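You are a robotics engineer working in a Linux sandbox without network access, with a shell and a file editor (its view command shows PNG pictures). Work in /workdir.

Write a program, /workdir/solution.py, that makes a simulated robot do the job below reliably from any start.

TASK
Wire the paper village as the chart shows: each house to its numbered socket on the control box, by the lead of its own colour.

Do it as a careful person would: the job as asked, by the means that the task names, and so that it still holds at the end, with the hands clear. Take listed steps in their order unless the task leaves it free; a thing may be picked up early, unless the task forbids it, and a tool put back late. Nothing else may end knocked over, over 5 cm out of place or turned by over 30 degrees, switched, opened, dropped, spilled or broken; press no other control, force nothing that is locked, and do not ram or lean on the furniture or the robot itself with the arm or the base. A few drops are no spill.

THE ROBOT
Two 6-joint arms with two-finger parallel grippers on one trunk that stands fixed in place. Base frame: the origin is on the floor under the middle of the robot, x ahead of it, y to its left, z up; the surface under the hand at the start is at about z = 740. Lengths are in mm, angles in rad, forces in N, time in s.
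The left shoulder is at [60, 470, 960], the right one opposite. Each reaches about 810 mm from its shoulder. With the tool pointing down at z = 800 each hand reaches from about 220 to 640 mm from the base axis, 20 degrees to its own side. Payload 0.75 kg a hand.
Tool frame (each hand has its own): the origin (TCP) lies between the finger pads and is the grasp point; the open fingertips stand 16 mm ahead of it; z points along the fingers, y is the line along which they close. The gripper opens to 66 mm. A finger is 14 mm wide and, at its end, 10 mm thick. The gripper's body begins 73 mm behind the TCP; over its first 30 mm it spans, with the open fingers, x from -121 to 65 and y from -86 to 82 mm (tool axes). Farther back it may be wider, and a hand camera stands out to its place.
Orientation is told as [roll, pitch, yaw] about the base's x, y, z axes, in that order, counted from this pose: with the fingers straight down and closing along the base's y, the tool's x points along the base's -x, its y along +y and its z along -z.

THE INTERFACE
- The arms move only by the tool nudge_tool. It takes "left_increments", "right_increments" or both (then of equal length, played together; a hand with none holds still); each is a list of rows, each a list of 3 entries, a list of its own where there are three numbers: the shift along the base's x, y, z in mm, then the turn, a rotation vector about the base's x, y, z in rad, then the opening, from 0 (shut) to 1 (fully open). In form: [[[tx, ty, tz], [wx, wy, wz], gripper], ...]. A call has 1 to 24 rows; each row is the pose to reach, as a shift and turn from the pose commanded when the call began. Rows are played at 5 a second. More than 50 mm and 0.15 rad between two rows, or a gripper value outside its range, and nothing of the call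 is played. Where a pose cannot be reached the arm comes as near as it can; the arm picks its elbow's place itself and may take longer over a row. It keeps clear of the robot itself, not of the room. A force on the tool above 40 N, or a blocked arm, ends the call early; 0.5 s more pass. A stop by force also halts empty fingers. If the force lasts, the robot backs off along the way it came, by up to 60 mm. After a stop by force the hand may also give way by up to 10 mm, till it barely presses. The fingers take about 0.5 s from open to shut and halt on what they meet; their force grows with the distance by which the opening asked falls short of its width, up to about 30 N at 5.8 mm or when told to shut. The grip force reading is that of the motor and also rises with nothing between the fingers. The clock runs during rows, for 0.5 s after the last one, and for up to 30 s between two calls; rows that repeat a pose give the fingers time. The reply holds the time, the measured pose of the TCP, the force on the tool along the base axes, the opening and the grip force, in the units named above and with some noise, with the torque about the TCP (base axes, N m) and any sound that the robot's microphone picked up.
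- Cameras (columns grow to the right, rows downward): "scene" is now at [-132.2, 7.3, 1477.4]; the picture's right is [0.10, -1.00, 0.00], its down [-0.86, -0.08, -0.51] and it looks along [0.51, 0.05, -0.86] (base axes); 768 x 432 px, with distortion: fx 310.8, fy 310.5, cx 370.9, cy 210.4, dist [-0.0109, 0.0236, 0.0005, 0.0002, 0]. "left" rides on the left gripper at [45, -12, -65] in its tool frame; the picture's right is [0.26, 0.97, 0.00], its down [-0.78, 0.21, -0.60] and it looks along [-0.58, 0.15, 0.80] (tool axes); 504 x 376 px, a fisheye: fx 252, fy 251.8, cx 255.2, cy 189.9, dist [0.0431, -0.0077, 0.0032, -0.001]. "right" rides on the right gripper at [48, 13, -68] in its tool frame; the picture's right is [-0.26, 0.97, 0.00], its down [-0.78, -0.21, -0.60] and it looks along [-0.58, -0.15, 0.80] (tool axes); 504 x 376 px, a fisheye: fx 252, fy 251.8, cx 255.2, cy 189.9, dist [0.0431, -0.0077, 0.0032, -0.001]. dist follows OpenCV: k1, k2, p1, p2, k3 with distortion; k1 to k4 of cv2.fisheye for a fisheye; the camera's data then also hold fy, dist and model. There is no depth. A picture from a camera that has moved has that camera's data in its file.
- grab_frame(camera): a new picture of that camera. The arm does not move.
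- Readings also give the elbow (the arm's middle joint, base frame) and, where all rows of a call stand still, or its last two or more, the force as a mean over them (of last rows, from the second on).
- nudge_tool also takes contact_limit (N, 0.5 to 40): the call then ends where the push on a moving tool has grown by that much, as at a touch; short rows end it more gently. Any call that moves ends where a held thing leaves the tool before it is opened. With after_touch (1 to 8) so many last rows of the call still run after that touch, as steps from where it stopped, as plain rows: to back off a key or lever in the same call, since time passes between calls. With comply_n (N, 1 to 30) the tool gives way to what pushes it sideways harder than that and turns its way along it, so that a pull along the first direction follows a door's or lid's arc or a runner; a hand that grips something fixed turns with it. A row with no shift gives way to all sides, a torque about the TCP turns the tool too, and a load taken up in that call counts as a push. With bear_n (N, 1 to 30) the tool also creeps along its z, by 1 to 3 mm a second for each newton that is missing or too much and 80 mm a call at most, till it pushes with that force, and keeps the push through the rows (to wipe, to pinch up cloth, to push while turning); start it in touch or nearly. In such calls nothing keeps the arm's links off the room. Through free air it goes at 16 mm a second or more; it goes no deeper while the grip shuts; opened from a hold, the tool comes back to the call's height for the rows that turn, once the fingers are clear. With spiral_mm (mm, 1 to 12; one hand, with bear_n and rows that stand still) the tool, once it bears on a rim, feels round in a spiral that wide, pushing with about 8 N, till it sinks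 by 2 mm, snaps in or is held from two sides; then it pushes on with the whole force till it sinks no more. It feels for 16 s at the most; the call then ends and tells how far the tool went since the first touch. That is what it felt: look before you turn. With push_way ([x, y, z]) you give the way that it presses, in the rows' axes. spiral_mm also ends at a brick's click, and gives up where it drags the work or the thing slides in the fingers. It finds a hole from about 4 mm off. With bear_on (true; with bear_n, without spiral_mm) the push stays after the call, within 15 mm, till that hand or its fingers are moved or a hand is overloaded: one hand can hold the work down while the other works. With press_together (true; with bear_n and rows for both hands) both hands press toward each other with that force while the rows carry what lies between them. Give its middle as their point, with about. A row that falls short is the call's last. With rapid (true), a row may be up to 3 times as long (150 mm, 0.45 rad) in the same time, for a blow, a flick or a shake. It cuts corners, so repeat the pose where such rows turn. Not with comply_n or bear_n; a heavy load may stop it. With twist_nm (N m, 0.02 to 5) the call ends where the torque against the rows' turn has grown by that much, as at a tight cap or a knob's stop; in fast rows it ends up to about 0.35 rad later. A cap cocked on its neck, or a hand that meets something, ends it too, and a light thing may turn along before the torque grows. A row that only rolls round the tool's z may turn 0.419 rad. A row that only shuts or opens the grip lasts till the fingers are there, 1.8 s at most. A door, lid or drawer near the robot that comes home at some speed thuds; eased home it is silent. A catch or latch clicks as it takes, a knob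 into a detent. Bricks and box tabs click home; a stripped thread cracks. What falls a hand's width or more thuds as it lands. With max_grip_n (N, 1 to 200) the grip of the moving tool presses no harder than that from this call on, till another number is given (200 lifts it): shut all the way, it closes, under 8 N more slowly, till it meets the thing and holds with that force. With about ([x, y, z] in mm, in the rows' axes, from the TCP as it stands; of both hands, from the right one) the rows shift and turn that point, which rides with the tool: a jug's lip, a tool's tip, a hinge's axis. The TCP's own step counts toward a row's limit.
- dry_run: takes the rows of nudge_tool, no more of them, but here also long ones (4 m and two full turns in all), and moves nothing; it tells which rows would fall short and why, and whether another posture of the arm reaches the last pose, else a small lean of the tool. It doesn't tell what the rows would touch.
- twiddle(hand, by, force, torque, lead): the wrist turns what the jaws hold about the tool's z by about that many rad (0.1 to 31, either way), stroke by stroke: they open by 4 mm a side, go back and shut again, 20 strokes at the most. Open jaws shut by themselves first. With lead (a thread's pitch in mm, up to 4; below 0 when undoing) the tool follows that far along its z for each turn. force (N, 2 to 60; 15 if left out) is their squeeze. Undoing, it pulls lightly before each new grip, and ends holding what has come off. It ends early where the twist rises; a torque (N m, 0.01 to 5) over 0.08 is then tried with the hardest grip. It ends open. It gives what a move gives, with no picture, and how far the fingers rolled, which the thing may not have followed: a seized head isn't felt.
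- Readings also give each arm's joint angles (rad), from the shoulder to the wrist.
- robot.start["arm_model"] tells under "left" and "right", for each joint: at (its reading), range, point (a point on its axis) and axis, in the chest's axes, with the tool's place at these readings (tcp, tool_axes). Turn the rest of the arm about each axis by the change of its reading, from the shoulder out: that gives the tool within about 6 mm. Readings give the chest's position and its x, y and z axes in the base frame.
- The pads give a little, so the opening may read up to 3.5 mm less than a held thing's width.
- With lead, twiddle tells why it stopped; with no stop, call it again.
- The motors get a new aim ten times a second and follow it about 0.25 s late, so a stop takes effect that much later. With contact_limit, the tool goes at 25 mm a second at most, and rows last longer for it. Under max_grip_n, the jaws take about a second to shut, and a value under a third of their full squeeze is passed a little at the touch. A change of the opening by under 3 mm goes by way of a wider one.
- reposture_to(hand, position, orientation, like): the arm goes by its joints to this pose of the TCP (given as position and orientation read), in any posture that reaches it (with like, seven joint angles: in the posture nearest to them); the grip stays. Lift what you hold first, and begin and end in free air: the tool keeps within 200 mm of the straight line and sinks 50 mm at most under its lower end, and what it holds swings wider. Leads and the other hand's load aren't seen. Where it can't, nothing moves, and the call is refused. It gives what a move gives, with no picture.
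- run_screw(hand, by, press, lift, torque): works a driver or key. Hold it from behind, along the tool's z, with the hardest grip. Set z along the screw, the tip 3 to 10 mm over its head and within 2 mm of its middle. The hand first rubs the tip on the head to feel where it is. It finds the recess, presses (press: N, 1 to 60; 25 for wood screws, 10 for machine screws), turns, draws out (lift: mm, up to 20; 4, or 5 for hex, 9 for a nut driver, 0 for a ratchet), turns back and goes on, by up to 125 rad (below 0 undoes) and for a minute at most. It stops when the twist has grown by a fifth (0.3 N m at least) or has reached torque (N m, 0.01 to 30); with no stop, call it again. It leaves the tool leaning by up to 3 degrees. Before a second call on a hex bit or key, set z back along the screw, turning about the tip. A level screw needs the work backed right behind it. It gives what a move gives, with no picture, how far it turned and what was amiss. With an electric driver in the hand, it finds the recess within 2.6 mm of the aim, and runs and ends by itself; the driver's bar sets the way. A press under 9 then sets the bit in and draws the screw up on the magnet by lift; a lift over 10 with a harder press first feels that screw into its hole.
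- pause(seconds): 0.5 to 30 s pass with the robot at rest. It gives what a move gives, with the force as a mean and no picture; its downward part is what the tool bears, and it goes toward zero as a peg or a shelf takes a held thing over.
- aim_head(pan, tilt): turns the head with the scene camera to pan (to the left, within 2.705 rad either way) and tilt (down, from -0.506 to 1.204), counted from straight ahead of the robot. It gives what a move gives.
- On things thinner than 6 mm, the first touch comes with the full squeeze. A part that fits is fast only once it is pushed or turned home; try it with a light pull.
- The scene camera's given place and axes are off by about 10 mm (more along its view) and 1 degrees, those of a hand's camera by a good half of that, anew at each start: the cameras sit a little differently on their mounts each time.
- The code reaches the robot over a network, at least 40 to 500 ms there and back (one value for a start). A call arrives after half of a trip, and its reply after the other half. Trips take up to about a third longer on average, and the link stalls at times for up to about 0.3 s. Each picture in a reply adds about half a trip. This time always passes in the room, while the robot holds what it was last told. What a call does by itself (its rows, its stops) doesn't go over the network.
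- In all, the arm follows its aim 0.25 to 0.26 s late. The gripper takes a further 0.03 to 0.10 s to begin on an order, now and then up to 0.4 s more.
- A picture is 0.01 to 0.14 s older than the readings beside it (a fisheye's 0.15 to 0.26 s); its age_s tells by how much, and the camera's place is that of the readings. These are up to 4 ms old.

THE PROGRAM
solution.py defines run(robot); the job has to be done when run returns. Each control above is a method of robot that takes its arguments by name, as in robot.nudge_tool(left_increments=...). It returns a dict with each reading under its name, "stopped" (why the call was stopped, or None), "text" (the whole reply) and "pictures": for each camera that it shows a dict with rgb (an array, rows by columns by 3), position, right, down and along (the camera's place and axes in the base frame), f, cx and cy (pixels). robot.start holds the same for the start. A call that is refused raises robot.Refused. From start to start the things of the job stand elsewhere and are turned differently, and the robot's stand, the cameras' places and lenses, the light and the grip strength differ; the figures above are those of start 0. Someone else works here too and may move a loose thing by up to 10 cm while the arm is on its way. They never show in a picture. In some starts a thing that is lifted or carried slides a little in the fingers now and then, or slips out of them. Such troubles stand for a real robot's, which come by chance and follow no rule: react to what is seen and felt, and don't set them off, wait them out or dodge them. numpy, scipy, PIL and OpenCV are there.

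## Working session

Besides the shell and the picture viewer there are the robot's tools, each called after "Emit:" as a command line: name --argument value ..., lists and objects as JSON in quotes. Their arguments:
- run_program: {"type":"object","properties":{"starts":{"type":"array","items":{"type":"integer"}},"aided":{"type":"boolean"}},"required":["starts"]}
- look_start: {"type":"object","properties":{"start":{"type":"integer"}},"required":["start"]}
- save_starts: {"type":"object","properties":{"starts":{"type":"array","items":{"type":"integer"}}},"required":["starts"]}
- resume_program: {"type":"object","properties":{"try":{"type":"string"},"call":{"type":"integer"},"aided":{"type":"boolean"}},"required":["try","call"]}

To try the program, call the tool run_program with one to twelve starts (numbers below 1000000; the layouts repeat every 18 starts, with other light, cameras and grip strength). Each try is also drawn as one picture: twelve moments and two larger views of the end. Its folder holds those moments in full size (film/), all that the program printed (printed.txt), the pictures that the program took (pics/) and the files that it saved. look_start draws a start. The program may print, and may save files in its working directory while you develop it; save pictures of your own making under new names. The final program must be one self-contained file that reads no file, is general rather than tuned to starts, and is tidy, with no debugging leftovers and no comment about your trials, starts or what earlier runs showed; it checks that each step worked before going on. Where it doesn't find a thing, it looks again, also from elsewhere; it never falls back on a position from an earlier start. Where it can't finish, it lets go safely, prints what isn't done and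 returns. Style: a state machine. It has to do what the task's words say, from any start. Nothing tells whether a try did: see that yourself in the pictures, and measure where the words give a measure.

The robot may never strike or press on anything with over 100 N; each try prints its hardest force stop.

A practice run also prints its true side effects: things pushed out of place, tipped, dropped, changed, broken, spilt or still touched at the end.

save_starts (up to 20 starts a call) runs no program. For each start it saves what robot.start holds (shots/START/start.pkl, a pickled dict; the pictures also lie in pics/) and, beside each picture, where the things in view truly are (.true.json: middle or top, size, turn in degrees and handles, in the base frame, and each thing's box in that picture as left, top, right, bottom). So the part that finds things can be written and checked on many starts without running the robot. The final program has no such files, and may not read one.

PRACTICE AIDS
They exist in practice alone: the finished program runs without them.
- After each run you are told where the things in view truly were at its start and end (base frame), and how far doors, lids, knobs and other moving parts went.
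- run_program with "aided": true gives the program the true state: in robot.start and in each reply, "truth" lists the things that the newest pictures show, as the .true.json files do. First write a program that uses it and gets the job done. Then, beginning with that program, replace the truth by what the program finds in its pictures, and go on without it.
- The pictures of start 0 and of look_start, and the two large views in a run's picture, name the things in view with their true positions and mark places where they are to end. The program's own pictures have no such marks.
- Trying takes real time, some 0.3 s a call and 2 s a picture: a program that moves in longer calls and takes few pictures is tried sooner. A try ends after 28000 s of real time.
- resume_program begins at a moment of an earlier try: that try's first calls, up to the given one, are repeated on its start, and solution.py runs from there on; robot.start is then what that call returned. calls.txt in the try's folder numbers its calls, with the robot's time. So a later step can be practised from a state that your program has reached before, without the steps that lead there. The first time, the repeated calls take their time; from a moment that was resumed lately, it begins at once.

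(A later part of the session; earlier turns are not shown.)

```bash
cd /workdir/dev/parts; cat p3*.py p4*.py p5*.py p6*.py
```

```text
# ---------------------------------------------------------------- the village, as built
# Its frame has its origin on the table under the middle socket, x into the front and y to the left.

HOLE_Y = np.array([270.0, 160.0, 72.0, 36.0, 0.0, -36.0, -72.0, -160.0, -270.0, -380.0])
HOLE_Z = 33.0
HOLES = np.column_stack([np.zeros(10), HOLE_Y, np.full(10, HOLE_Z)])
HOUSES = [0, 1, 7, 8, 9]
SOCKETS = [2, 3, 4, 5, 6]
TABLE_Z = 740.0


def from_village(village, points):
    return village[:3] + points @ turn(village[3] * UP).T


def to_village(village, points):
    return (points - village[:3]) @ turn(village[3] * UP)


# ---------------------------------------------------------------- pictures

class View:
    """A picture of a hand camera, placed by the arm's present corrections."""

    def __init__(self, arm, picture):
        self.arm = arm
        self.rgb = np.asarray(picture["rgb"], np.float32)
        self.joints = arm.joints_of_picture(picture)
        self.holes = {}
        self.update()

    @cached_property
    def spots(self):
        return dark_spots(self.rgb)

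    @cached_property
    def tints(self):
        return tints_of(self.rgb / self.arm.white)

    def update(self):
        self.place, self.axes = self.arm.camera(self.joints, self.arm.errors)

    def note_holes(self):
        self.arm.sightings += [(self.joints, hole, pixel) for hole, pixel in self.holes.items()]

    def pixels(self, points):
        return self.arm.lens.pixels((points - self.place) @ self.axes)

    def rays(self, pixels):
        return self.arm.lens.rays(pixels) @ self.axes.T

    def on_plane(self, pixels, point, normal):
        rays = self.rays(pixels)
        return self.place + rays * ((point - self.place) @ normal / (rays @ normal))[..., None]


def disc(radius):
    return cv2.getStructuringElement(cv2.MORPH_ELLIPSE, (2 * radius + 1, 2 * radius + 1))


def dark_spots(rgb):
    """Column, row and long diameter of the round dark spots on a light, grey ground."""
    grey = rgb.mean(2)
    ground = cv2.morphologyEx(grey, cv2.MORPH_CLOSE, disc(12))
    darkness = 1 - grey / (ground + 1)
    labels, _ = ndimage.label((darkness > 0.4) & (ground > 70))
    spots = []
    for number, box in enumerate(ndimage.find_objects(labels), 1):
        top, left = box[0].start - 3, box[1].start - 3
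        if min(top, left) < 0 or max(box[0].stop - top, box[1].stop - left) > 30:
            continue
        box = np.s_[top:box[0].stop + 3, left:box[1].stop + 3]
        inside = (labels[box] == number).astype(np.uint8)
        rows, columns = np.nonzero(inside)
        if len(rows) < 4:
            continue
        small, large = np.sqrt(np.linalg.eigvalsh(np.cov(columns, rows, bias=True)) + 1 / 12)
        rim = cv2.dilate(inside, disc(2)) > cv2.dilate(inside, disc(1))
        around = np.median(rgb[box][rim], axis=0)
        if (large < 2.6 * small and len(rows) > 0.88 * 4 * np.pi * small * large
                and around.min() > 0.6 * around.max() and np.percentile(darkness[box][rim], 85) < 0.36):
            weight = np.clip(darkness[box] - 0.2, 0, 0.35) * cv2.dilate(inside, disc(1))
            row, column = ndimage.center_of_mass(weight)
            spots.append((left + column, top + row, 4 * large))
    return np.array(spots).reshape(-1, 3)


def match_row_of_holes(view):
    """Find the row of holes by its spacing alone. Returns {hole: pixel}, empty unless the match is sure."""
    rays = view.rays(view.spots[:, :2])
    spots = view.spots[rays[:, 2] < -0.15]
    rays = rays[rays[:, 2] < -0.15]
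    points = view.on_plane(spots[:, :2], (TABLE_Z + HOLE_Z) * UP, UP)
    lines = set()
    for i, j in combinations(range(len(spots)), 2):
        along = points[j] - points[i]
        members = np.flatnonzero(np.abs(rays @ unit(np.cross(rays[i], rays[j]))) < 0.006)
        if abs(along[0]) < 0.7 * abs(along[1]) and 6 <= len(members) <= 14:
            lines.add(tuple(members[np.argsort(-points[members, 1])]))
    triples = np.array(list(combinations(range(10), 3)))
    best, best_score = {}, 5.0
    for line in map(np.array, lines):
        seen = (points[line] - points[line].mean(0)) @ unit(points[line[0]] - points[line[-1]])
        for three in map(list, combinations(range(len(line)), 3)):
            model = HOLE_Y[triples]
            system = np.stack([model, np.ones_like(model), -model * seen[three]], -1)
            a, b, c = np.linalg.solve(system, np.broadcast_to(seen[three], model.shape)[..., None]).transpose(1, 0, 2)
            scale = (a - b * c) / (1 + c * HOLE_Y) ** 2
            gaps = np.abs(((a * HOLE_Y + b) / (1 + c * HOLE_Y))[..., None] - seen)
            fits = np.clip(1 - (gaps.min(2) / 5) ** 2, 0, 1) * (scale > 0.6) * (scale < 1.7)
            scores = fits.sum(1) - 500 * np.abs(c[:, 0])
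            k = scores.argmax()
            if scores[k] > best_score:
                best_score = scores[k]
                best = {hole: spots[line[gaps[k, hole].argmin()], :2] for hole in np.flatnonzero(fits[k])}
    return best


# ---------------------------------------------------------------- calibration

ERROR_SPREAD = np.array([0.01, 0.008, 0.01, 0.03, 0.025, 0.04, 6.0, 4.0, 8.0, 0.007, 0.007, 0.007])
FINGER_EDGES = np.array([[[-19.5, 38.6, -31.0], [-3.0, 34.0, 14.0]],
                         [[0.3, 33.7, 17.0], [5.3, 33.7, 17.0]],
                         [[8.1, 37.6, 14.0], [15.0, 51.3, -19.0]]])


def sample(image, pixels):
    return ndimage.map_coordinates(image, [pixels[..., 1], pixels[..., 0]], order=1, mode="nearest")


def grid(*axes):
    return np.stack(np.meshgrid(*axes, indexing="ij"), -1).reshape(-1, len(axes))


def find_fingers(arm, views):
    """The outline of the open fingers: its points in the tool frame, their pixels and the outline's normals."""
    grey = np.max([view.rgb.mean(2) for view in views if view.arm is arm], axis=0)
    edges = np.concatenate([FINGER_EDGES, FINGER_EDGES[:, ::-1] * [1, -1, 1]])
    points = np.linspace(edges[:, 0], edges[:, 1], 8, axis=1)

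    def pixels(shift):
        return arm.lens.pixels((points - arm.mount_place - shift) @ arm.mount_axes)

    normals = unit(np.gradient(pixels(0), axis=1))[..., ::-1] * [1, -1]
    shifts = grid(*[np.arange(-28.0, 29.0, 2.0)] * 3)
    tried = pixels(shifts[:, None, None])
    coarse = np.log(ndimage.gaussian_filter(grey, 2) + 10)
    contrast = np.minimum(sample(coarse, tried + 4 * normals) - sample(coarse, tried - 4 * normals), 1.0)
    near = tried[contrast.mean((1, 2)).argmax()] + np.linspace(-6, 6, 61)[:, None, None, None] * normals
    fine = ndimage.gaussian_filter(grey, 0.7)
    inner, outer = sample(fine, near - normals), sample(fine, near + normals)
    best = ((outer - inner) / (outer + inner + 100) / (inner + 20)).argmax(0)
    found = np.take_along_axis(near, best[None, ..., None], 0)[0]
    return points.reshape(-1, 3), found.reshape(-1, 2), normals.reshape(-1, 2)


def match_holes(view, village, gate):
    """Pair the dark spots with the holes that are expected within gate pixels of them."""
    holes = from_village(village, HOLES)
    expected = view.pixels(holes)
    size = 7 * view.arm.lens.focal[0] / np.linalg.norm(holes - view.place, axis=1)
    offsets = view.spots[:, :2] - expected[:, None]
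    alike = (np.abs(np.log(view.spots[:, 2] / size[:, None])) < 0.4) & (np.linalg.norm(offsets, axis=2) < gate)
    best, best_score = {}, 0.0
    for shift in offsets[alike]:
        gaps = np.where(alike, np.linalg.norm(offsets - shift, axis=2), np.inf)
        fits = np.clip(1 - gaps.min(1) / (4 + 0.4 * gate), 0, 1)
        score = fits.sum() - np.linalg.norm(shift) / gate
        if score > best_score:
            best_score = score
            best = {hole: view.spots[gaps[hole].argmin(), :2] for hole in np.flatnonzero(fits)}
    return best


def adjust(arms, village):
    """Fit the village's place and the arms' errors to the holes and the fingers seen. Returns the village."""
    sightings = [[np.array(column) for column in zip(*arm.sightings)] for arm in arms]

    def misfit(values):
        parts = [[(values[2] - TABLE_Z) / 0.2]]
        for arm, errors, seen in zip(arms, values[4:].reshape(-1, 12), sightings):
            points, pixels, normals = arm.fingers
            place, axes = arm.mount(errors)
            parts.append(((arm.lens.pixels((points - place) @ axes) - pixels) * normals).sum(1) / 0.6)
            parts.append(errors / ERROR_SPREAD)
            if seen:
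                joints, holes, pixels = seen
                place, axes = arm.camera(joints, errors)
                rays = apply(transposed(axes), from_village(values[:4], HOLES[holes]) - place)
                parts.append((arm.lens.pixels(rays) - pixels).ravel() / 0.4)
        return np.concatenate(parts)

    values = np.concatenate([village] + [arm.errors for arm in arms])
    scale = np.concatenate([[5, 5, 5, 0.02]] + [ERROR_SPREAD] * len(arms))
    values = least_squares(misfit, values, loss="soft_l1", f_scale=2.0, x_scale=scale, ftol=1e-4).x
    for arm, errors in zip(arms, values[4:].reshape(-1, 12)):
        arm.errors = errors
    return values[:4]


def calibrate(arms, views, village):
    """Match the holes in these pictures ever more tightly, and fit everything to them. Returns the village."""
    for arm in arms:
        arm.fingers = find_fingers(arm, views)
    for gate in (None, 40, 20, 8):
        for arm in arms:
            arm.sightings = []
        for view in views:
            if gate:
                view.holes = match_holes(view, village, gate)
            view.note_holes()
        village = adjust(arms, village)
        for view in views:
            view.update()
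    return village


# ---------------------------------------------------------------- colours and plugs

# hue and its tolerance in degrees, the chroma that counts in full, and the range of saturation
COLOURS = {"red": (3, 16, 100, 0.3, 1.2), "yellow": (49, 20, 110, 0.3, 1.2), "green": (130, 35, 55, 0.1, 1.2),
           "blue": (217, 25, 90, 0.2, 1.2), "pink": (-27, 24, 45, 0.0, 0.55)}
PLUG_RADIUS = 6.4
PLUG_HALF = 12.0
PIN = 10.0
LEAD_LENGTH = 490.0
LYING_Z = TABLE_Z + 6.3


def tints_of(rgb):
    """For each lead's colour, how fully each pixel has it."""
    hue, saturation, value = cv2.split(cv2.cvtColor(np.float32(rgb), cv2.COLOR_RGB2HSV))
    tints = {}
    for name, (middle, tolerance, full, low, high) in COLOURS.items():
        weight = np.exp(-(((hue - middle + 180) % 360 - 180) / tolerance) ** 4)
        weight *= np.clip(np.minimum(saturation - low, high - saturation) / 0.12, 0, 1)
        tints[name] = np.tanh(1.3 * weight * saturation * value / full)
    return tints


def white_of(views, village):
    """The colour that the white plinths have in these pictures."""
    around = grid([0], [-9, 9], [-6, 0, 6])
    seen = [[np.median(sample(channel, view.pixels(from_village(village, HOLES[hole] + around))))
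             for channel in cv2.split(view.rgb)] for view in views for hole in view.holes]
    white = np.median(unit(np.array(seen)), axis=0)
    return white / white.mean()


def climb(score, start, step):
    """The values near the start that give the highest score, and that score."""
    values, step = np.array(start, float), np.array(step, float)
    moves = grid(*[[0, -1, 1]] * len(values))
    for _ in range(5):
        for _ in range(8):
            scores = score(values + moves * step)
            values = values + moves[scores.argmax()] * step
            if scores.argmax() == 0:
                break
        step = step / 2
    return values, scores.max()


def plug_likeness(view, colour, centres, axes):
    """How well the picture shows a plug of this colour at each centre, with its pin along the axis: 1 at best."""
    centres, axes = centres[:, None], axes[:, None]
    sight = unit(view.place - centres)
    facing = (sight * axes).sum(-1, keepdims=True)
    across = unit(np.cross(axes, sight))
    toward, ahead = np.cross(across, axes), np.cross(sight, across)
    points, normals = [], []
    for side in (-across, across):
        along = np.linspace(-9, 9, 5)[:, None]
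        points.append(along * axes + PLUG_RADIUS * side)
        normals.append(np.repeat(side, len(along), axis=1))
    for end, angles in ((1, [30, 50, 70, 90, 110, 130, 150]), (-1, [25, 42, 138, 155])):
        cos, sin = np.cos(np.radians(angles))[:, None], np.sin(np.radians(angles))[:, None]
        points.append(end * PLUG_HALF * axes + PLUG_RADIUS * (cos * across - end * np.sign(facing) * sin * toward))
        normals.append(unit(np.abs(facing) * cos * across + end * sin * ahead))
    points, normals = centres + np.concatenate(points, 1), np.concatenate(normals, 1)

    def tint(places):
        return sample(view.tints[colour], view.pixels(places))

    edges = [tint(points - width * normals) - tint(points + width * normals) for width in (0.6, 1.5, 3.5)]
    tail = tint(centres - np.array([[16], [20], [24]]) * axes)
    return 0.85 * np.mean(edges, axis=(0, 2)) + 0.15 * tail.mean(1)


class Plug:
    """A loose plug, taken to lie on the table until a second sighting tells its height."""

    def __init__(self, view, colour, near):
        def score(values):
            centres = np.column_stack([values[:, :2], np.full(len(values), LYING_Z)])
            return plug_likeness(view, colour, centres, heading(values[:, 2]))

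        guesses = grid(near[0] + np.arange(-8, 9, 4), near[1] + np.arange(-8, 9, 4), np.arange(16) * np.pi / 8)
        values, self.likeness = climb(score, guesses[score(guesses).argmax()], [2, 2, 0.2])
        self.colour = colour
        self.centre = np.r_[values[:2], LYING_Z]
        self.yaw = wrap(values[2])
        self.distance = np.linalg.norm(view.place - self.centre)
        self.sight = unit(view.place - self.centre)

    def off_sight(self, points):
        """The distance of these points from the line along which the plug was seen."""
        return np.linalg.norm(np.cross(points - self.centre, self.sight), axis=-1)

    def meet(self, other):
        """Raise the plug to where the lines of both sightings meet, if they do. Returns whether they do."""
        heights = np.arange(36.0)
        points = self.centre + np.outer(heights + LYING_Z - self.centre[2], self.sight / self.sight[2])
        misses = other.off_sight(points)
        best = (misses + 0.15 * heights).argmin()
        if misses[best] < 5 and heights[best] > 4:
            self.centre = points[best]
        return misses[best] < 5


class Table:
    """The strip of table before the village as some pictures show it: the leads on it and their loose plugs."""

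    CELL = 1.5
    CORNER = np.array([-340.0, -620.0, LYING_Z - TABLE_Z])
    SHAPE = (224, 740)

    def __init__(self, village, seated, colours):
        self.village, self.colours = village, colours
        self.seats = from_village(village, HOLES[sorted(seated)] - [PLUG_HALF, 0, 0])
        cells = grid(*map(np.arange, self.SHAPE), [0]).reshape(*self.SHAPE, 3)
        self.places = from_village(village, self.CORNER + self.CELL * cells)
        self.leads = {colour: np.zeros(self.SHAPE, bool) for colour in COLOURS}
        self.sightings = []

    def add(self, view):
        pixels = view.pixels(self.places).astype(np.float32)
        for colour in COLOURS:
            lead = cv2.remap(view.tints[colour], pixels, None, cv2.INTER_LINEAR) > 0.45
            self.leads[colour] |= lead
            thickness = cv2.distanceTransform(lead.astype(np.uint8), cv2.DIST_L2, 0) * self.CELL
            for _ in range(5 if colour in self.colours else 0):
                cell = np.unravel_index(thickness.argmax(), self.SHAPE)
                if thickness[cell] < 4.4:
                    break
                thickness[np.linalg.norm(self.places - self.places[cell], axis=-1) < 16] = 0
                plug = Plug(view, colour, self.places[cell])
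                if (plug.likeness > 0.45 and (plug.off_sight(self.seats) > 11).all()
                        and to_village(self.village, plug.centre)[0] < -4):
                    self.sightings.append(plug)

    def plugs(self, colour):
        """The loose plugs of this colour, each by its best sighting, the surest first."""
        plugs = []
        for plug in sorted(self.sightings, key=lambda plug: plug.distance / 2000 - plug.likeness):
            if plug.colour == colour and not any(np.linalg.norm(other.centre - plug.centre) < 20 or other.meet(plug)
                                                 for other in plugs):
                plugs.append(plug)
        return plugs

    def cable(self, colour):
        """Points along this lead wherever its cable runs plain, and its heading at each."""
        points = self.places[self.leads[colour]]
        found = []
        for point in points[::4]:
            near = points[np.linalg.norm(points - point, axis=1) < 13, :2]
            if len(near) > 15:
                spread, ways = np.linalg.eigh(np.cov(near.T))
                if spread[0] < 6 and spread[1] > 35:
                    found.append([*near.mean(0), LYING_Z, np.arctan2(ways[1, 1], ways[0, 1])])
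        found = np.reshape(found, (-1, 4))
        return found[:, :3], found[:, 3]

    def room_at(self, colour, points):
        """The distance from these points to the nearest lead of another colour."""
        others = np.any([lead for name, lead in self.leads.items() if name != colour], axis=0)
        room = cv2.distanceTransform((~others).astype(np.uint8), cv2.DIST_L2, 3) * self.CELL
        return sample(room, (to_village(self.village, points) - self.CORNER)[..., 1::-1] / self.CELL)


class Hold:
    """How a plug lies in the fingers: its centre in the tool frame and the fingers' lean toward its pin."""

    def __init__(self, view, colour, lean):
        tcp, tool = view.arm.chain.forward(view.joints + view.arm.errors[:6])
        spread = np.array([10.0, 1.0, 2.5, 0.2])
        across = np.array([0.0, 1.0, 0.0])

        def place(values):
            along, aside, up, tilt = values.T[..., None]
            axes = np.cos(lean + tilt) * [-1, 0, 0] + np.sin(lean + tilt) * UP
            return GRASP + along * axes + aside * across + up * np.cross(axes, across), axes

        def score(values):
            centres, axes = place(values)
            likeness = plug_likeness(view, colour, tcp + centres @ tool.T, axes @ tool.T)
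            return likeness - 0.005 * ((values / spread) ** 2).sum(1)

        guesses = grid(np.arange(-14, 17, 2), [0], [-6, -3, 0, 3], np.radians(np.arange(-32, 33, 8)))
        self.offsets, self.likeness = climb(score, guesses[score(guesses).argmax()], [1, 0.5, 1, 0.06])
        self.centre = place(self.offsets[None])[0][0]
        self.lean = lean + self.offsets[3]

    def is_sound(self):
        along, _, up, _ = self.offsets
        return self.likeness > 0.35 and -3.5 < along < 11 and up > -6


def seat_of(view, village, hole, colour):
    """How much a plug of this colour shows in the hole, and by how many mm it stands out from its seat."""
    gaps = np.arange(-4.0, 12.0, 0.5)
    tried = grid(-PLUG_HALF - gaps, [-1, 0, 1], [0])
    likeness = plug_likeness(view, colour, from_village(village, HOLES[hole] + tried),
                             heading(np.full(len(tried), village[3])))
    return likeness.max(), -PLUG_HALF - tried[likeness.argmax(), 0]


# ---------------------------------------------------------------- what goes where

def house_colours(views, village):
    """The colour of each house from left to right, or None where one doesn't show clearly."""
    front = np.vstack([grid([0], np.linspace(-35, 35, 8), [16]), grid([15], np.linspace(-30, 30, 8), [30])])
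    scores = np.zeros((len(HOUSES), len(COLOURS)))
    for view in views:
        for row, hole in enumerate(HOUSES):
            if hole in view.holes:
                pixels = view.pixels(from_village(village, HOLES[hole] + front))
                scores[row] += [sample(tint, pixels).mean() for tint in view.tints.values()]
    rows, columns = linear_sum_assignment(scores, maximize=True)
    if scores[rows, columns].min() < 0.25 or (scores.argmax(1) != columns).any():
        return None
    return [list(COLOURS)[column] for column in columns]


def chart_colours(view, village):
    """The colours of the chart's lines where they end on its dark strip, over 1 to 5, or None where hidden."""
    grey = view.rgb.max(2)
    ring = np.linspace(0, 2 * np.pi, 16, endpoint=False)
    ring = np.column_stack([np.cos(ring), np.sin(ring)])
    behind = from_village(village, np.array([250.0, 0.0, 0.0]))
    dots = []
    for colour, tint in view.tints.items():
        radius = cv2.distanceTransform((tint > 0.45).astype(np.uint8), cv2.DIST_L2, 0)
        labels, count = ndimage.label((radius == cv2.dilate(radius, disc(5))) & (radius > 2.1) & (radius < 8))
        found = []
        for row, column in ndimage.center_of_mass(radius, labels, range(1, count + 1)):
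            pixel = np.array([column, row])
            around = pixel + (sample(radius, pixel[None]) + 3) * ring
            place = view.on_plane(pixel, behind, heading(village[3]))
            plain = sample(tint, around) < 0.3
            dark = plain & (sample(grey, around) < 0.6 * np.percentile(sample(grey, pixel + 14 * ring), 90))
            if place[2] > TABLE_Z + 50 and plain.mean() > 0.7 and dark.mean() > 0.3:
                found.append((-dark.mean(), place[1], place[2], colour))
        dots.append([dot[1:] for dot in sorted(found)[:4]])
    for row in product(*dots):
        row = sorted(row, reverse=True)
        steps = np.diff([dot[:2] for dot in row], axis=0)
        across, down = np.abs(steps.mean(0))
        if 25 < across < 80 and down < 0.3 * across and np.abs(steps - steps.mean(0)).max() < 0.2 * across:
            return [dot[2] for dot in row]
    return None
```

```bash
cd /workdir/dev/parts; cat p7*.py p8*.py
```

```text
# ---------------------------------------------------------------- room to move

TABLE_EDGE = 200.0
STAND_BLOCKS = [[[-300, -900, 0], [172, 900, 835]], [[-300, -900, 0], [900, -625, 2000]],
                [[0, 400, 0], [130, 540, 1010]], [[0, -540, 0], [130, -400, 1010]]]
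VILLAGE_BLOCKS = ([[[-3, -450, 0], [130, 340, 12]], [[0, -425, 0], [110, 315, 52]], [[0, -102, 0], [110, 102, 66]]]
                  + [[[8, y - 46, 0], [100, y + 46, 147]] for y in HOLE_Y[HOUSES]]
                  + [[[45, y - 20, 0], [85, y + 20, 170]] for y in HOLE_Y[HOUSES]])
HAND_BODY = np.vstack([grid([-22, 30], np.linspace(-84, 84, 9), [-73, -103]),
                       grid([50, 67], [-28, 28], [-70, -88]),
                       grid([-40, 0, 40], [-40, 40], [-150, -200]),
                       grid([-55, -120], [-21, 21], [-110]), grid([-97], [-21, 21], [-98])])
BODY_MARGIN = 5.0


def hand_points(opening):
    """Points on the hand's surface in the tool frame, and the margin that each is given."""
    fingers = [[sx * (7 + 0.3 * back), sy * (opening / 2 + 9 + 0.3 * back), 16 - back]
               for back in (0, 10, 20, 32, 50) for sx in (-1, 1) for sy in (-1, 1)]
    return np.vstack([fingers, HAND_BODY]), np.r_[np.zeros(len(fingers)), np.full(len(HAND_BODY), BODY_MARGIN)]


def distance_to(blocks, points):
    x, y, z = np.moveaxis(points, -1, 0)
    return np.min([np.maximum(np.maximum(np.maximum(x0 - x, x - x1), np.maximum(y0 - y, y - y1)),
                              np.maximum(z0 - z, z - z1)) for (x0, y0, z0), (x1, y1, z1) in blocks], axis=0)


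class Room:
    """What the hands have to keep clear of: the village with its seated plugs, the table and the robot's stand."""

    def __init__(self, village, seated):
        self.village = village
        self.blocks = VILLAGE_BLOCKS + [[HOLES[hole] - [44, 9, 9], HOLES[hole] + [0, 9, 9]] for hole in seated]

    def clearance(self, poses, opening):
        tcp, tool = frame_of(poses)
        points, margins = hand_points(opening)
        points = tcp[..., None, :] + points @ transposed(tool)
        distance = np.minimum(distance_to(self.blocks, to_village(self.village, points)),
                              distance_to(STAND_BLOCKS, points))
        over_table = np.where(margins > 0, points[..., 2] - TABLE_Z - 10, np.inf)
        return (np.minimum(distance, over_table) - margins).min(-1)

    def allows(self, arm, poses, opening, margin=0.0):
        return arm.reaches(poses) & (self.clearance(poses, opening) > margin)

    def way(self, arm, goal):
        """The corners of the best way from the hand's pose to the goal, over the leads; None if there is none."""
        start, goal = arm.pose(), arm.unwound(goal)
        opening = max(arm.opening, arm.width)
        middle = (self.village[0] + TABLE_EDGE) / 2
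        allowed = min(0, self.clearance(np.array([start, goal]), opening).min()) - 2
        heights = (0, 860, 950) if np.linalg.norm((goal - start)[:2]) < 50 else (860, 900, 950)
        best, least = None, np.inf
        for height, pull_start, pull_goal in product(heights, (0, 0.3, 0.7), (0, 0.3, 0.7)):
            corners = [np.r_[end[0] + pull * (middle - end[0]), end[1], max(end[2], height), end[3:]]
                       for end, pull in ((start, pull_start), (goal, pull_goal))]
            poses = route([start, *corners, goal], 15)
            clearance = self.clearance(poses, opening)
            cost = len(poses) + 0.3 * np.maximum(25 - clearance, 0).sum() + 20 * (~arm.reaches(poses)).sum()
            if clearance.min() > allowed and cost < least:
                best, least = [*corners, goal], cost
        return best


# ---------------------------------------------------------------- poses for picking and plugging

PICK_OPENING = 24.0
HOVER = 45.0
BEHIND_CENTRE = 3.0
PLUG_STANCES = np.radians(grid(np.arange(5, 36, 5), np.arange(-20, 21, 5)))
CABLE_STANCES = np.radians([[5, 0], [20, 0], [5, -10], [5, 10]])
ROLLS = np.radians([0, -5, 5, -10, 10, -15, 15, -20, 20, -25, 25, -30, 30])
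DETOUR_COST = 20.0


def pick_pose(centre, yaw, stance, above):
    """The pose with the fingers astride a lying plug, so many mm above where their tips meet the table.

    A stance is the lean and the roll of the hand.
    """
    yaw, lean, roll = np.broadcast_arrays(yaw, stance[..., 0], stance[..., 1])
    depth = (5 * np.cos(lean) + 7 * np.sin(lean)) * np.cos(roll) + 13 * np.abs(np.sin(roll))
    rise = depth - (LYING_Z - TABLE_Z) + above
    upward = UP - np.tan(roll)[..., None] * heading(yaw + np.pi / 2)
    point = centre - BEHIND_CENTRE * heading(yaw) + rise[..., None] * upward
    return np.concatenate([point, np.stack([yaw, lean, roll], -1)], -1)


def can_pick(room, arm, centre, yaw, stance, margin=0.0):
    return np.all([room.allows(arm, pick_pose(centre, yaw, stance, above), PICK_OPENING, margin)
                   for above in (0, HOVER / 2, HOVER)], axis=0)


def plug_pose(village, hole, held_at, lean, roll, offset):
    """The pose that brings the held plug in line with the hole, this far from its seat in the village's axes."""
    pose = np.r_[from_village(village, HOLES[hole] - [PLUG_HALF, 0, 0] + offset), village[3], lean, roll]
    return shifted(pose, frame_of(pose)[1] @ (GRASP - held_at))


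def roll_for(room, arm, hole, held_at, lean):
    """The least roll with which the arm can seat the plug, or None."""
    poses = np.array([[plug_pose(room.village, hole, held_at, lean, roll, [-gap, 0, 0]) for gap in (2, 30)]
                      for roll in ROLLS])
    possible = room.allows(arm, poses, 14).all(1)
    return ROLLS[possible.argmax()] if possible.any() else None


def usual_roll(room, arm, hole, lean):
    return roll_for(room, arm, hole, GRASP + BEHIND_CENTRE * np.array([-np.cos(lean), 0.0, np.sin(lean)]), lean)


def room_for_fingers(table, colour, centres, yaws):
    """The least distance from where the fingers and the plug would be to a lead of another colour."""
    along, across = grid([-10, -3, 4], [-13, -6, 0, 6, 13]).T[..., None]
    yaws = np.asarray(yaws)[..., None]
    points = centres[..., None, :] + along * heading(yaws) + across * heading(yaws + np.pi / 2)
    return table.room_at(colour, points).min(-1)


class Pick:
    """The best way for one arm to pick up a plug for a hole: straight to it, or only to a better place."""

    def __init__(self, room, arm, plug, hole, margin=0.0):
        self.arm, self.plug, self.hole, self.colour = arm, plug, hole, plug.colour
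        leans, rolls = np.degrees(PLUG_STANCES.T)
        costs = ((leans - 25) / 10) ** 2 + (rolls / 8) ** 2
        costs[~can_pick(room, arm, plug.centre, plug.yaw, PLUG_STANCES, margin)] = np.inf
        detours = np.full(len(costs), DETOUR_COST)
        for lean in np.unique(leans[np.isfinite(costs)]):
            roll = usual_roll(room, arm, hole, np.radians(lean))
            if roll is not None:
                detours[leans == lean] = (np.degrees(roll) / 12) ** 2
        best = (costs + detours).argmin()
        self.stance, self.cost = PLUG_STANCES[best], costs[best] + detours[best]

    def pose(self, above):
        return pick_pose(self.plug.centre, self.plug.yaw, self.stance, above)


class Tug:
    """The best way for one arm to draw plugs that can't be picked up into the open by their cable."""

    LIFT = 80.0

    def __init__(self, room, arm, table, colour, plugs, anchors, shunned):
        self.arm, self.colour, self.cost = arm, colour, np.inf
        points, yaws = table.cable(colour)
        points, yaws = np.vstack([points, points]), np.r_[yaws, yaws + np.pi]
        away = points[:, None] - plugs
        targets = points + 60 * unit(away).mean(1)
        near_village = plugs[:, 0].mean() > (room.village[0] + TABLE_EDGE) / 2
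        targets[:, 0] = np.clip(targets[:, 0] + (-180 if near_village else 180), TABLE_EDGE + 60, room.village[0] - 90)
        costs = (((np.linalg.norm(away, axis=2) - 140) / 70) ** 2).mean(1)
        costs += 1.5 * np.maximum(8 - room_for_fingers(table, colour, points, yaws), 0)
        costs += 5 * (np.linalg.norm(points[:, None] - shunned, axis=2) < 25).sum(1)
        for anchor in anchors:
            slack = np.maximum(LEAD_LENGTH - 1.3 * np.linalg.norm(away[:, 0], axis=1),
                               np.linalg.norm(points - anchor, axis=1))
            costs[np.linalg.norm(targets - anchor, axis=1) > slack] = np.inf
        for extra, stance in enumerate(CABLE_STANCES):
            possible = can_pick(room, arm, points, yaws, stance, 3.0)
            possible &= room.allows(arm, pick_pose(targets, yaws, stance, 20), PICK_OPENING)
            twist = np.abs(arm.solve(pick_pose(points, yaws, stance, 0))[0][:, 5] - arm.joints[5])
            total = np.r_[np.where(possible, costs + 2 * extra + 0.3 * twist, np.inf), np.inf]
            i = total.argmin()
            if total[i] < self.cost:
                self.cost, self.point, self.target, self.yaw = total[i], points[i], targets[i], yaws[i]
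                self.stance = stance

    def pose(self, above):
        return pick_pose(self.point, self.yaw, self.stance, above)

    def path(self):
        return [self.pose(self.LIFT), *(pick_pose(self.target, self.yaw, self.stance, z) for z in (self.LIFT, 20))]


# ---------------------------------------------------------------- the job

MOST_ROUNDS = 40
ROW_LIMIT = 24
FREE = np.zeros(3)


def degrees_pose(x, y, z, yaw, lean, roll):
    return np.r_[x, y, z, np.radians([yaw, lean, roll])]


class Hindered(Exception):
    """A motion was stopped, or there is no way for it."""


class Wiring:
    """The state machine. Each state is a method that returns the next state, or None at the end."""

    def __init__(self, robot):
        self.robot = robot
        self.arms = [Arm(side, robot.start) for side in SIDES]
        self.views = [View(arm, robot.start["pictures"][arm.side]) for arm in self.arms]
        self.village = None
        self.wanted = {}
        self.seated = set()
        self.heard = set()
        self.counts = Counter()
        self.bad_places = {colour: np.zeros((0, 3)) for colour in COLOURS}
        self.table = self.step = self.hold = None

    def run(self):
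        state = self.find_village
        while state:
            try:
                state = state()
            except (Hindered, self.robot.Refused) as trouble:
                print("hindered:", trouble)
                state = self.recover

    # ------------------------------------------------------------ moving and looking

    @property
    def room(self):
        return Room(self.village, self.seated)

    def send(self, rows):
        reply = self.robot.nudge_tool(**{arm.side + "_increments": rows[arm] for arm in rows})
        self.heard.update(re.findall(r"snap|pop", " ".join(re.findall(r"heard:.*", reply["text"]))))
        for arm in self.arms:
            arm.read(reply)
        if reply["stopped"]:
            for arm in rows:
                arm.note_stop()
            raise Hindered(reply["stopped"])

    def move(self, corners, pace=35, bearing=FREE):
        """Move these arms together, each through its corners, by at most pace mm a row."""
        if not corners:
            return
        paths = {arm: route([arm.origin(), *map(arm.unwound, poses)], pace) for arm, poses in corners.items()}
        rows = np.arange(max(map(len, paths.values())) + 1)
        for part in np.array_split(rows, -(-len(rows) // ROW_LIMIT)):
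            self.send({arm: arm.rows(path[np.minimum(part, len(path) - 1)], bearing, 0.0)
                       for arm, path in paths.items()})

    def travel(self, goals, pace=35):
        ways = {arm: self.room.way(arm, goal) for arm, goal in goals.items()
                if np.abs((arm.pose() - arm.unwound(goal)) * [1, 1, 1, 100, 100, 100]).max() > 8}
        if any(way is None for way in ways.values()):
            raise Hindered("no free way")
        self.move(ways, pace)

    def settle(self, arm, pose, tolerance):
        for _ in range(3):
            if np.abs(arm.pose() - pose)[:3].max() < tolerance:
                break
            self.move({arm: [pose]}, 15)

    def set_fingers(self, arm, opening):
        arm.opening = opening
        self.send({arm: [[[0, 0, 0], [0, 0, 0], opening / FULL_OPENING]] * 2})

    def look(self, arm):
        return View(arm, self.robot.grab_frame(camera=arm.side)["pictures"][arm.side])

    def look_and_adjust(self, arm):
        view = self.look(arm)
        view.holes = match_holes(view, self.village, 12)
        view.note_holes()
        if view.holes:
            self.village = adjust(self.arms, self.village)
            view.update()
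        return view

    def look_closely(self, arm, colours):
        view = self.look_and_adjust(arm)
        table = Table(self.village, self.seated, colours)
        table.add(view)
        return table

    def beside(self, x, y, z, yaw, lean, roll):
        """For both arms, poses mirrored about the middle of the row of houses; x and y count from there."""
        poses = {}
        for arm in self.arms:
            for further in range(0, 200, 15):
                place = [x, HOLE_Y[[0, -1]].mean() + arm.sign * (y + further), z - TABLE_Z]
                poses[arm] = degrees_pose(*from_village(self.village, np.array(place)),
                                          arm.sign * yaw, lean, arm.sign * roll)
                if arm.reaches(poses[arm]):
                    break
        return poses

    def perches(self):
        return {arm: degrees_pose(400, arm.sign * 270 - 30, 1000, 0, -22, 0) for arm in self.arms}

    def make_room(self, arm, places):
        """Park the other arm clear of the places where this one is going to work."""
        for other, perch in self.perches().items():
            if other is not arm:
                perch[1] = other.sign * max(other.sign * perch[1], *(other.sign * place[1] + 260 for place in places))
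                self.travel({other: perch})

    def holding(self):
        return isinstance(self.step, Pick) and self.step.arm.opening == 0 and self.step.arm.width > 8

    def setback(self, what, place=None):
        print(f"{self.step.colour} lead: {what}")
        self.counts[self.step.colour] += 1
        if place is not None:
            self.bad_places[self.step.colour] = np.vstack([self.bad_places[self.step.colour], place])

    # ------------------------------------------------------------ states: getting to know the scene

    def find_village(self):
        for x, y, z, lean in ((400, 0, 990, 55), (360, 0, 900, 40), (330, -70, 920, 35), (330, 70, 920, 35)):
            self.move({arm: [degrees_pose(x, y + arm.sign * 130 - 30, z, 0, lean, 0)] for arm in self.arms})
            for arm in self.arms:
                view = self.look(arm)
                view.holes = match_row_of_holes(view)
                self.views.append(view)
            if z < 950 and all(any(view.holes for view in self.views if view.arm is arm) for arm in self.arms):
                break
        best = max(self.views, key=lambda view: len(view.holes))
        if not best.holes:
            return self.finish
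        places = best.on_plane(np.array(list(best.holes.values())), (TABLE_Z + HOLE_Z) * UP, UP)
        guess = np.r_[(places - HOLES[list(best.holes)]).mean(0), 0.0]
        self.village = calibrate(self.arms, self.views, guess)
        return self.measure_arms

    def measure_arms(self):
        for place in ((-110, 260, 850, -25, 22, 8), (-110, 190, 830, 40, 25, -15), (-110, 250, 815, 70, 12, -20),
                      (-130, 270, 900, 0, 5, 10)):
            self.travel(self.beside(*place))
            self.views += [self.look(arm) for arm in self.arms]
        self.village = calibrate(self.arms, self.views, self.village)
        for arm in self.arms:
            if len(arm.sightings) < 10:
                return self.finish
            arm.white = white_of([view for view in self.views if view.arm is arm], self.village)
        return self.read_chart

    def read_chart(self):
        for place in (None, (-90, 130, 1010, 0, 60, 0), (-60, 240, 1040, -15, 50, 0), (-130, 170, 960, 15, 55, 0)):
            if place:
                self.travel(self.beside(*place))
                self.views += [self.look_and_adjust(arm) for arm in self.arms]
            houses = house_colours(self.views, self.village)
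            readings = Counter(tuple(row) for row in (chart_colours(view, self.village) for view in self.views) if row)
            if houses and readings:
                sockets = readings.most_common(1)[0][0]
                self.wanted = dict(zip(HOUSES + SOCKETS, houses + list(sockets)))
                print("houses:", *houses, "- sockets 1 to 5:", *sockets)
                self.views = []
                return self.look_over_table
        return self.finish

    # ------------------------------------------------------------ states: what to do next

    def holes_of(self, colour, seated):
        return [hole for hole in self.wanted if self.wanted[hole] == colour and (hole in self.seated) == seated]

    def look_over_table(self):
        self.step = None
        self.counts["rounds"] += 1
        if "pop" in self.heard or len(self.seated) == len(HOLES):
            return self.inspect
        if self.counts["rounds"] > MOST_ROUNDS:
            return self.finish
        loose = Counter(colour for hole, colour in self.wanted.items() if hole not in self.seated)
        sought = [colour for colour in loose if loose[colour] == 1 or not self.seated]
        self.table = Table(self.village, self.seated, loose)
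        for goals in (self.perches(), self.beside(-100, 150, 950, 0, -8, 0), self.beside(-90, 340, 940, 0, -12, 0),
                      self.beside(-170, 220, 940, 0, -10, 0)):
            self.travel(goals)
            for arm in self.arms:
                self.table.add(self.look(arm))
            found = {colour: self.table.plugs(colour)[:count] for colour, count in loose.items()}
            whole = [colour for colour in loose if len(found[colour]) == loose[colour]]
            if whole and set(sought) <= set(whole):
                break
        self.step = self.choose_step(found)
        if self.step:
            return self.approach if isinstance(self.step, Pick) else self.tug
        self.counts["searches"] += 1
        return self.inspect if self.counts["searches"] < 3 else self.finish

    def choose_step(self, found):
        """Finish a lead that is begun. Else free the plugs that can't be picked up, then begin near the village."""
        steps = []
        for colour, plugs in found.items():
            picks = [pick for plug in plugs for pick in self.picks_of(plug, plugs)]
            stuck = [plug.centre for plug in plugs if not any(pick.plug is plug for pick in picks)]
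            anchors = from_village(self.village, HOLES[self.holes_of(colour, True)])
            rank = 4 * self.counts[colour] - 40 * len(anchors)
            if stuck:
                tugs = [Tug(self.room, arm, self.table, colour, np.array(stuck), anchors, self.bad_places[colour])
                        for arm in self.arms]
                steps += [(rank - 25 + min(tug.cost, 200) / 10, tug) for tug in tugs if np.isfinite(tug.cost)]
            rank += 15 * (len(self.holes_of(colour, False)) - len(plugs))
            steps += [(rank + min(self.village[0] - plug.centre[0] for plug in plugs) / 6 + pick.cost / 3, pick)
                      for pick in picks]
        return min(steps, key=lambda entry: entry[0])[1] if steps else None

    def picks_of(self, plug, plugs):
        """The possible picks of this plug; their cost includes the ways of the whole lead and the crowding."""
        tries = (np.linalg.norm(self.bad_places[plug.colour] - plug.centre, axis=1) < 25).sum()
        holes = self.holes_of(plug.colour, False)
        places = dict(zip(holes, from_village(self.village, HOLES[holes])))
        picks = []
        for arm, hole in product(self.arms, holes if tries < 2 else []):
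            pick = Pick(self.room, arm, plug, hole, 1.5)
            pick.cost += np.linalg.norm(plug.centre - places[hole]) / 15
            pick.cost += 2.5 * max(0, 7 - room_for_fingers(self.table, plug.colour, plug.centre, plug.yaw))
            for other, other_hole in product(set(plugs) - {plug}, set(holes) - {hole}):
                pick.cost += np.linalg.norm(other.centre - places[other_hole]) / 15
                pick.cost += max(0, np.linalg.norm(other.centre - places[hole]) - LEAD_LENGTH) / 5
            if np.isfinite(pick.cost):
                picks.append(pick)
        return picks

    # ------------------------------------------------------------ states: one plug

    def touch_down(self):
        """From above the step's place, set the fingertips on the table and shut them."""
        step, arm = self.step, self.step.arm
        self.move({arm: [step.pose(25), step.pose(11)]}, 15)
        self.settle(arm, step.pose(11), 2.5)
        self.move({arm: [step.pose(-1.5)]}, 6, -UP)
        self.set_fingers(arm, 0)

    def tug(self):
        step, arm = self.step, self.step.arm
        self.make_room(arm, [step.point, step.target])
        arm.opening = PICK_OPENING
        self.travel({arm: step.pose(HOVER)})
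        points, _ = self.look_closely(arm, []).cable(step.colour)
        misses = np.r_[np.linalg.norm(points - step.point, axis=1), np.inf]
        self.bad_places[step.colour] = np.vstack([self.bad_places[step.colour], step.point])
        if misses.min() > 15 or not can_pick(self.room, arm, points[misses.argmin()], step.yaw, step.stance):
            self.setback("the cable isn't where it can be gripped")
            return self.look_over_table
        step.point = points[misses.argmin()]
        self.touch_down()
        self.move({arm: step.path()}, 20)
        self.set_fingers(arm, PICK_OPENING)
        self.counts[step.colour] += 0.5
        return self.look_over_table

    def approach(self):
        arm, colour, hole = self.step.arm, self.step.colour, self.step.hole
        self.make_room(arm, [self.step.plug.centre, from_village(self.village, HOLES[hole])])
        arm.opening = PICK_OPENING
        for _ in range(3):
            expected = self.step.plug
            self.travel({arm: self.step.pose(HOVER)})
            plugs = self.look_closely(arm, [colour]).plugs(colour)
            plug = min(plugs, key=lambda plug: expected.off_sight(plug.centre), default=None)
            if plug is None or np.linalg.norm(plug.centre - expected.centre) > 130:
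                break
            plug.meet(expected)
            self.step = Pick(self.room, arm, plug, hole)
            if np.isinf(self.step.cost):
                break
            if np.linalg.norm(plug.centre - expected.centre) < 20 and abs(wrap(plug.yaw - expected.yaw)) < 0.3:
                return self.grasp
        self.setback("no plug where it can be picked up", expected.centre)
        return self.look_over_table

    def grasp(self):
        step, arm = self.step, self.step.arm
        self.touch_down()
        if not 8 < arm.width < 14.5:
            self.setback("plug not gripped", step.plug.centre)
            self.set_fingers(arm, PICK_OPENING)
            self.move({arm: [step.pose(HOVER)]}, 15)
            return self.look_over_table
        self.move({arm: [step.pose(HOVER)]}, 15)
        self.hold = Hold(self.look(arm), step.colour, step.stance[0])
        return self.carry if self.can_seat() else self.lay_down

    def seating_roll(self):
        return roll_for(self.room, self.step.arm, self.step.hole, self.hold.centre, self.hold.lean)

    def can_seat(self):
        return self.holding() and self.hold.is_sound() and self.seating_roll() is not None

    def at_hole(self, gap, aside=0.0, above=0.0):
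        return plug_pose(self.village, self.step.hole, self.hold.centre, self.hold.lean, self.seating_roll(),
                         [-gap, aside, above])

    def gap(self):
        """By how many mm the held plug is short of its seat."""
        return (self.at_hole(0) - self.step.arm.pose())[:3] @ heading(self.village[3])

    def press(self, gaps, forces, aside, above):
        """Bring the held plug to these gaps, a row for each, bearing toward the hole with these forces."""
        arm = self.step.arm
        path = shifted(self.at_hole(0, aside, above), FREE) - np.outer(gaps, np.r_[heading(self.village[3]), FREE])
        self.send({arm: arm.rows(path, heading(self.village[3]), forces)})

    def carry(self):
        self.travel({self.step.arm: self.at_hole(PIN + 24, above=20)}, 25)
        return self.insert

    def insert(self):
        step, arm = self.step, self.step.arm
        for aside, above in ((0, 0), (0, 0), (1.5, 1), (-1.5, 1), (0, -1.5), (0, 2.5)):
            self.move({arm: [self.at_hole(PIN + 16, above=-3)]}, 12)
            self.hold = Hold(self.look_and_adjust(arm), step.colour, self.hold.lean)
            if not self.can_seat():
                break
            for gap in (PIN + 9, PIN + 3):
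                self.move({arm: [self.at_hole(gap, aside, above)]}, 8)
            self.press([11, 9.5, 8, 6.5, 6.5, 6.5], [0, 0, 1.5, 3, 3, 3], aside, above)
            for force in (12, 20):
                if self.gap() < 7.8:
                    self.heard.discard("snap")
                    self.press([5, 3, 1, 0, 0, 0, 0, 0, 0, 0], force * np.array([3, 5, 7, 9, 10, 10, 10, 7, 4, 1]) / 10,
                               aside, above)
                    if "snap" in self.heard or self.gap() < 1:
                        return self.let_go
            self.move({arm: [self.at_hole(PIN + 22)]}, 8)
        self.setback("plug didn't go in")
        return self.lay_down

    def let_go(self):
        step, arm = self.step, self.step.arm
        self.set_fingers(arm, 20)
        self.move({arm: [shifted(arm.pose(), -35 * arm.frame()[1][:, 2])]}, 12)
        likeness, gap = seat_of(self.look(arm), self.village, step.hole, step.colour)
        if likeness > 0.3 and gap < 4:
            self.seated.add(step.hole)
        else:
            self.setback("plug didn't stay in")
        return self.look_over_table

    def lay_down(self):
        """Lay the held plug on a free place from which it is easy to pick up for its hole."""
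        step, arm, room = self.step, self.step.arm, self.room
        if not self.holding():
            self.setback("plug lost")
            self.set_fingers(arm, PICK_OPENING)
            return self.look_over_table
        spots = grid(np.arange(TABLE_EDGE + 50, self.village[0] - 70, 12), np.arange(-440, 360, 25), [LYING_Z],
                     np.radians([-70, -35, 0, 35, 70]))
        centres, yaws = spots[:, :3], spots[:, 3]
        costs = np.linalg.norm(centres - step.plug.centre, axis=1) / 50 + np.abs(wrap(yaws - step.plug.yaw))
        costs += 1.5 * np.maximum(14 - room_for_fingers(self.table, step.colour, centres, yaws), 0)
        costs += 4 * (np.linalg.norm(centres[:, None] - self.bad_places[step.colour], axis=2) < 40).sum(1)
        for anchor in from_village(self.village, HOLES[self.holes_of(step.colour, True)]):
            costs += np.maximum(np.linalg.norm(centres - anchor, axis=1) - 400, 0)
        usual, stance = np.radians([25, 0]), np.array([np.clip(self.hold.lean, 0.1, 0.7), 0.0])
        takers = [can_pick(room, other, centres, yaws + turned, usual, 5.0) for other in self.arms
                  if usual_roll(room, other, step.hole, usual[0]) is not None for turned in (-0.25, 0.25)]
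        costs += 100 * ~np.reshape(takers, (-1, 2, len(costs))).all(1).any(0)
        costs += 1000 * ~can_pick(room, arm, centres, yaws, stance)
        centre, yaw = centres[costs.argmin()], yaws[costs.argmin()]
        self.bad_places[step.colour] = np.vstack([self.bad_places[step.colour], step.plug.centre])
        self.travel({arm: pick_pose(centre - 20 * heading(yaw), yaw, stance, HOVER)}, 25)
        self.move({arm: [pick_pose(centre, yaw, stance, 2)]}, 10, -UP)
        self.set_fingers(arm, PICK_OPENING)
        self.move({arm: [pick_pose(centre, yaw, stance, HOVER)]}, 15)
        return self.look_over_table

    # ------------------------------------------------------------ states: troubles and the end

    def recover(self):
        self.counts["hindrances"] += 1
        if self.counts["hindrances"] > 12 or not self.wanted:
            return self.finish
        if self.step:
            arm = self.step.arm
            self.counts[self.step.colour] += 1
            if self.holding() and "snap" not in self.heard and self.counts["hindrances"] % 3:
                self.move({arm: [shifted(arm.pose(), -20 * heading(arm.pose()[3]))]}, 10)
                return self.lay_down
            self.set_fingers(arm, PICK_OPENING)
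            self.move({arm: [shifted(arm.pose(), -30 * arm.frame()[1][:, 2])]}, 12)
        return self.inspect

    def inspect(self):
        self.step = None
        self.heard.clear()
        views = []
        for y in (290, 130):
            self.travel(self.beside(-30, y, 930, 0, 0, 0))
            views += [self.look(arm) for arm in self.arms]
        self.seated = set()
        for hole, colour in self.wanted.items():
            likeness, gap = max(seat_of(view, self.village, hole, colour) for view in views)
            if likeness > 0.3 and gap < 4:
                self.seated.add(hole)
        return self.finish if len(self.seated) == len(HOLES) else self.look_over_table

    def finish(self):
        if self.village is not None:
            self.travel(self.perches())
        print("seated:", sorted(self.seated))
        return None


def run(robot):
    Wiring(robot).run()
```

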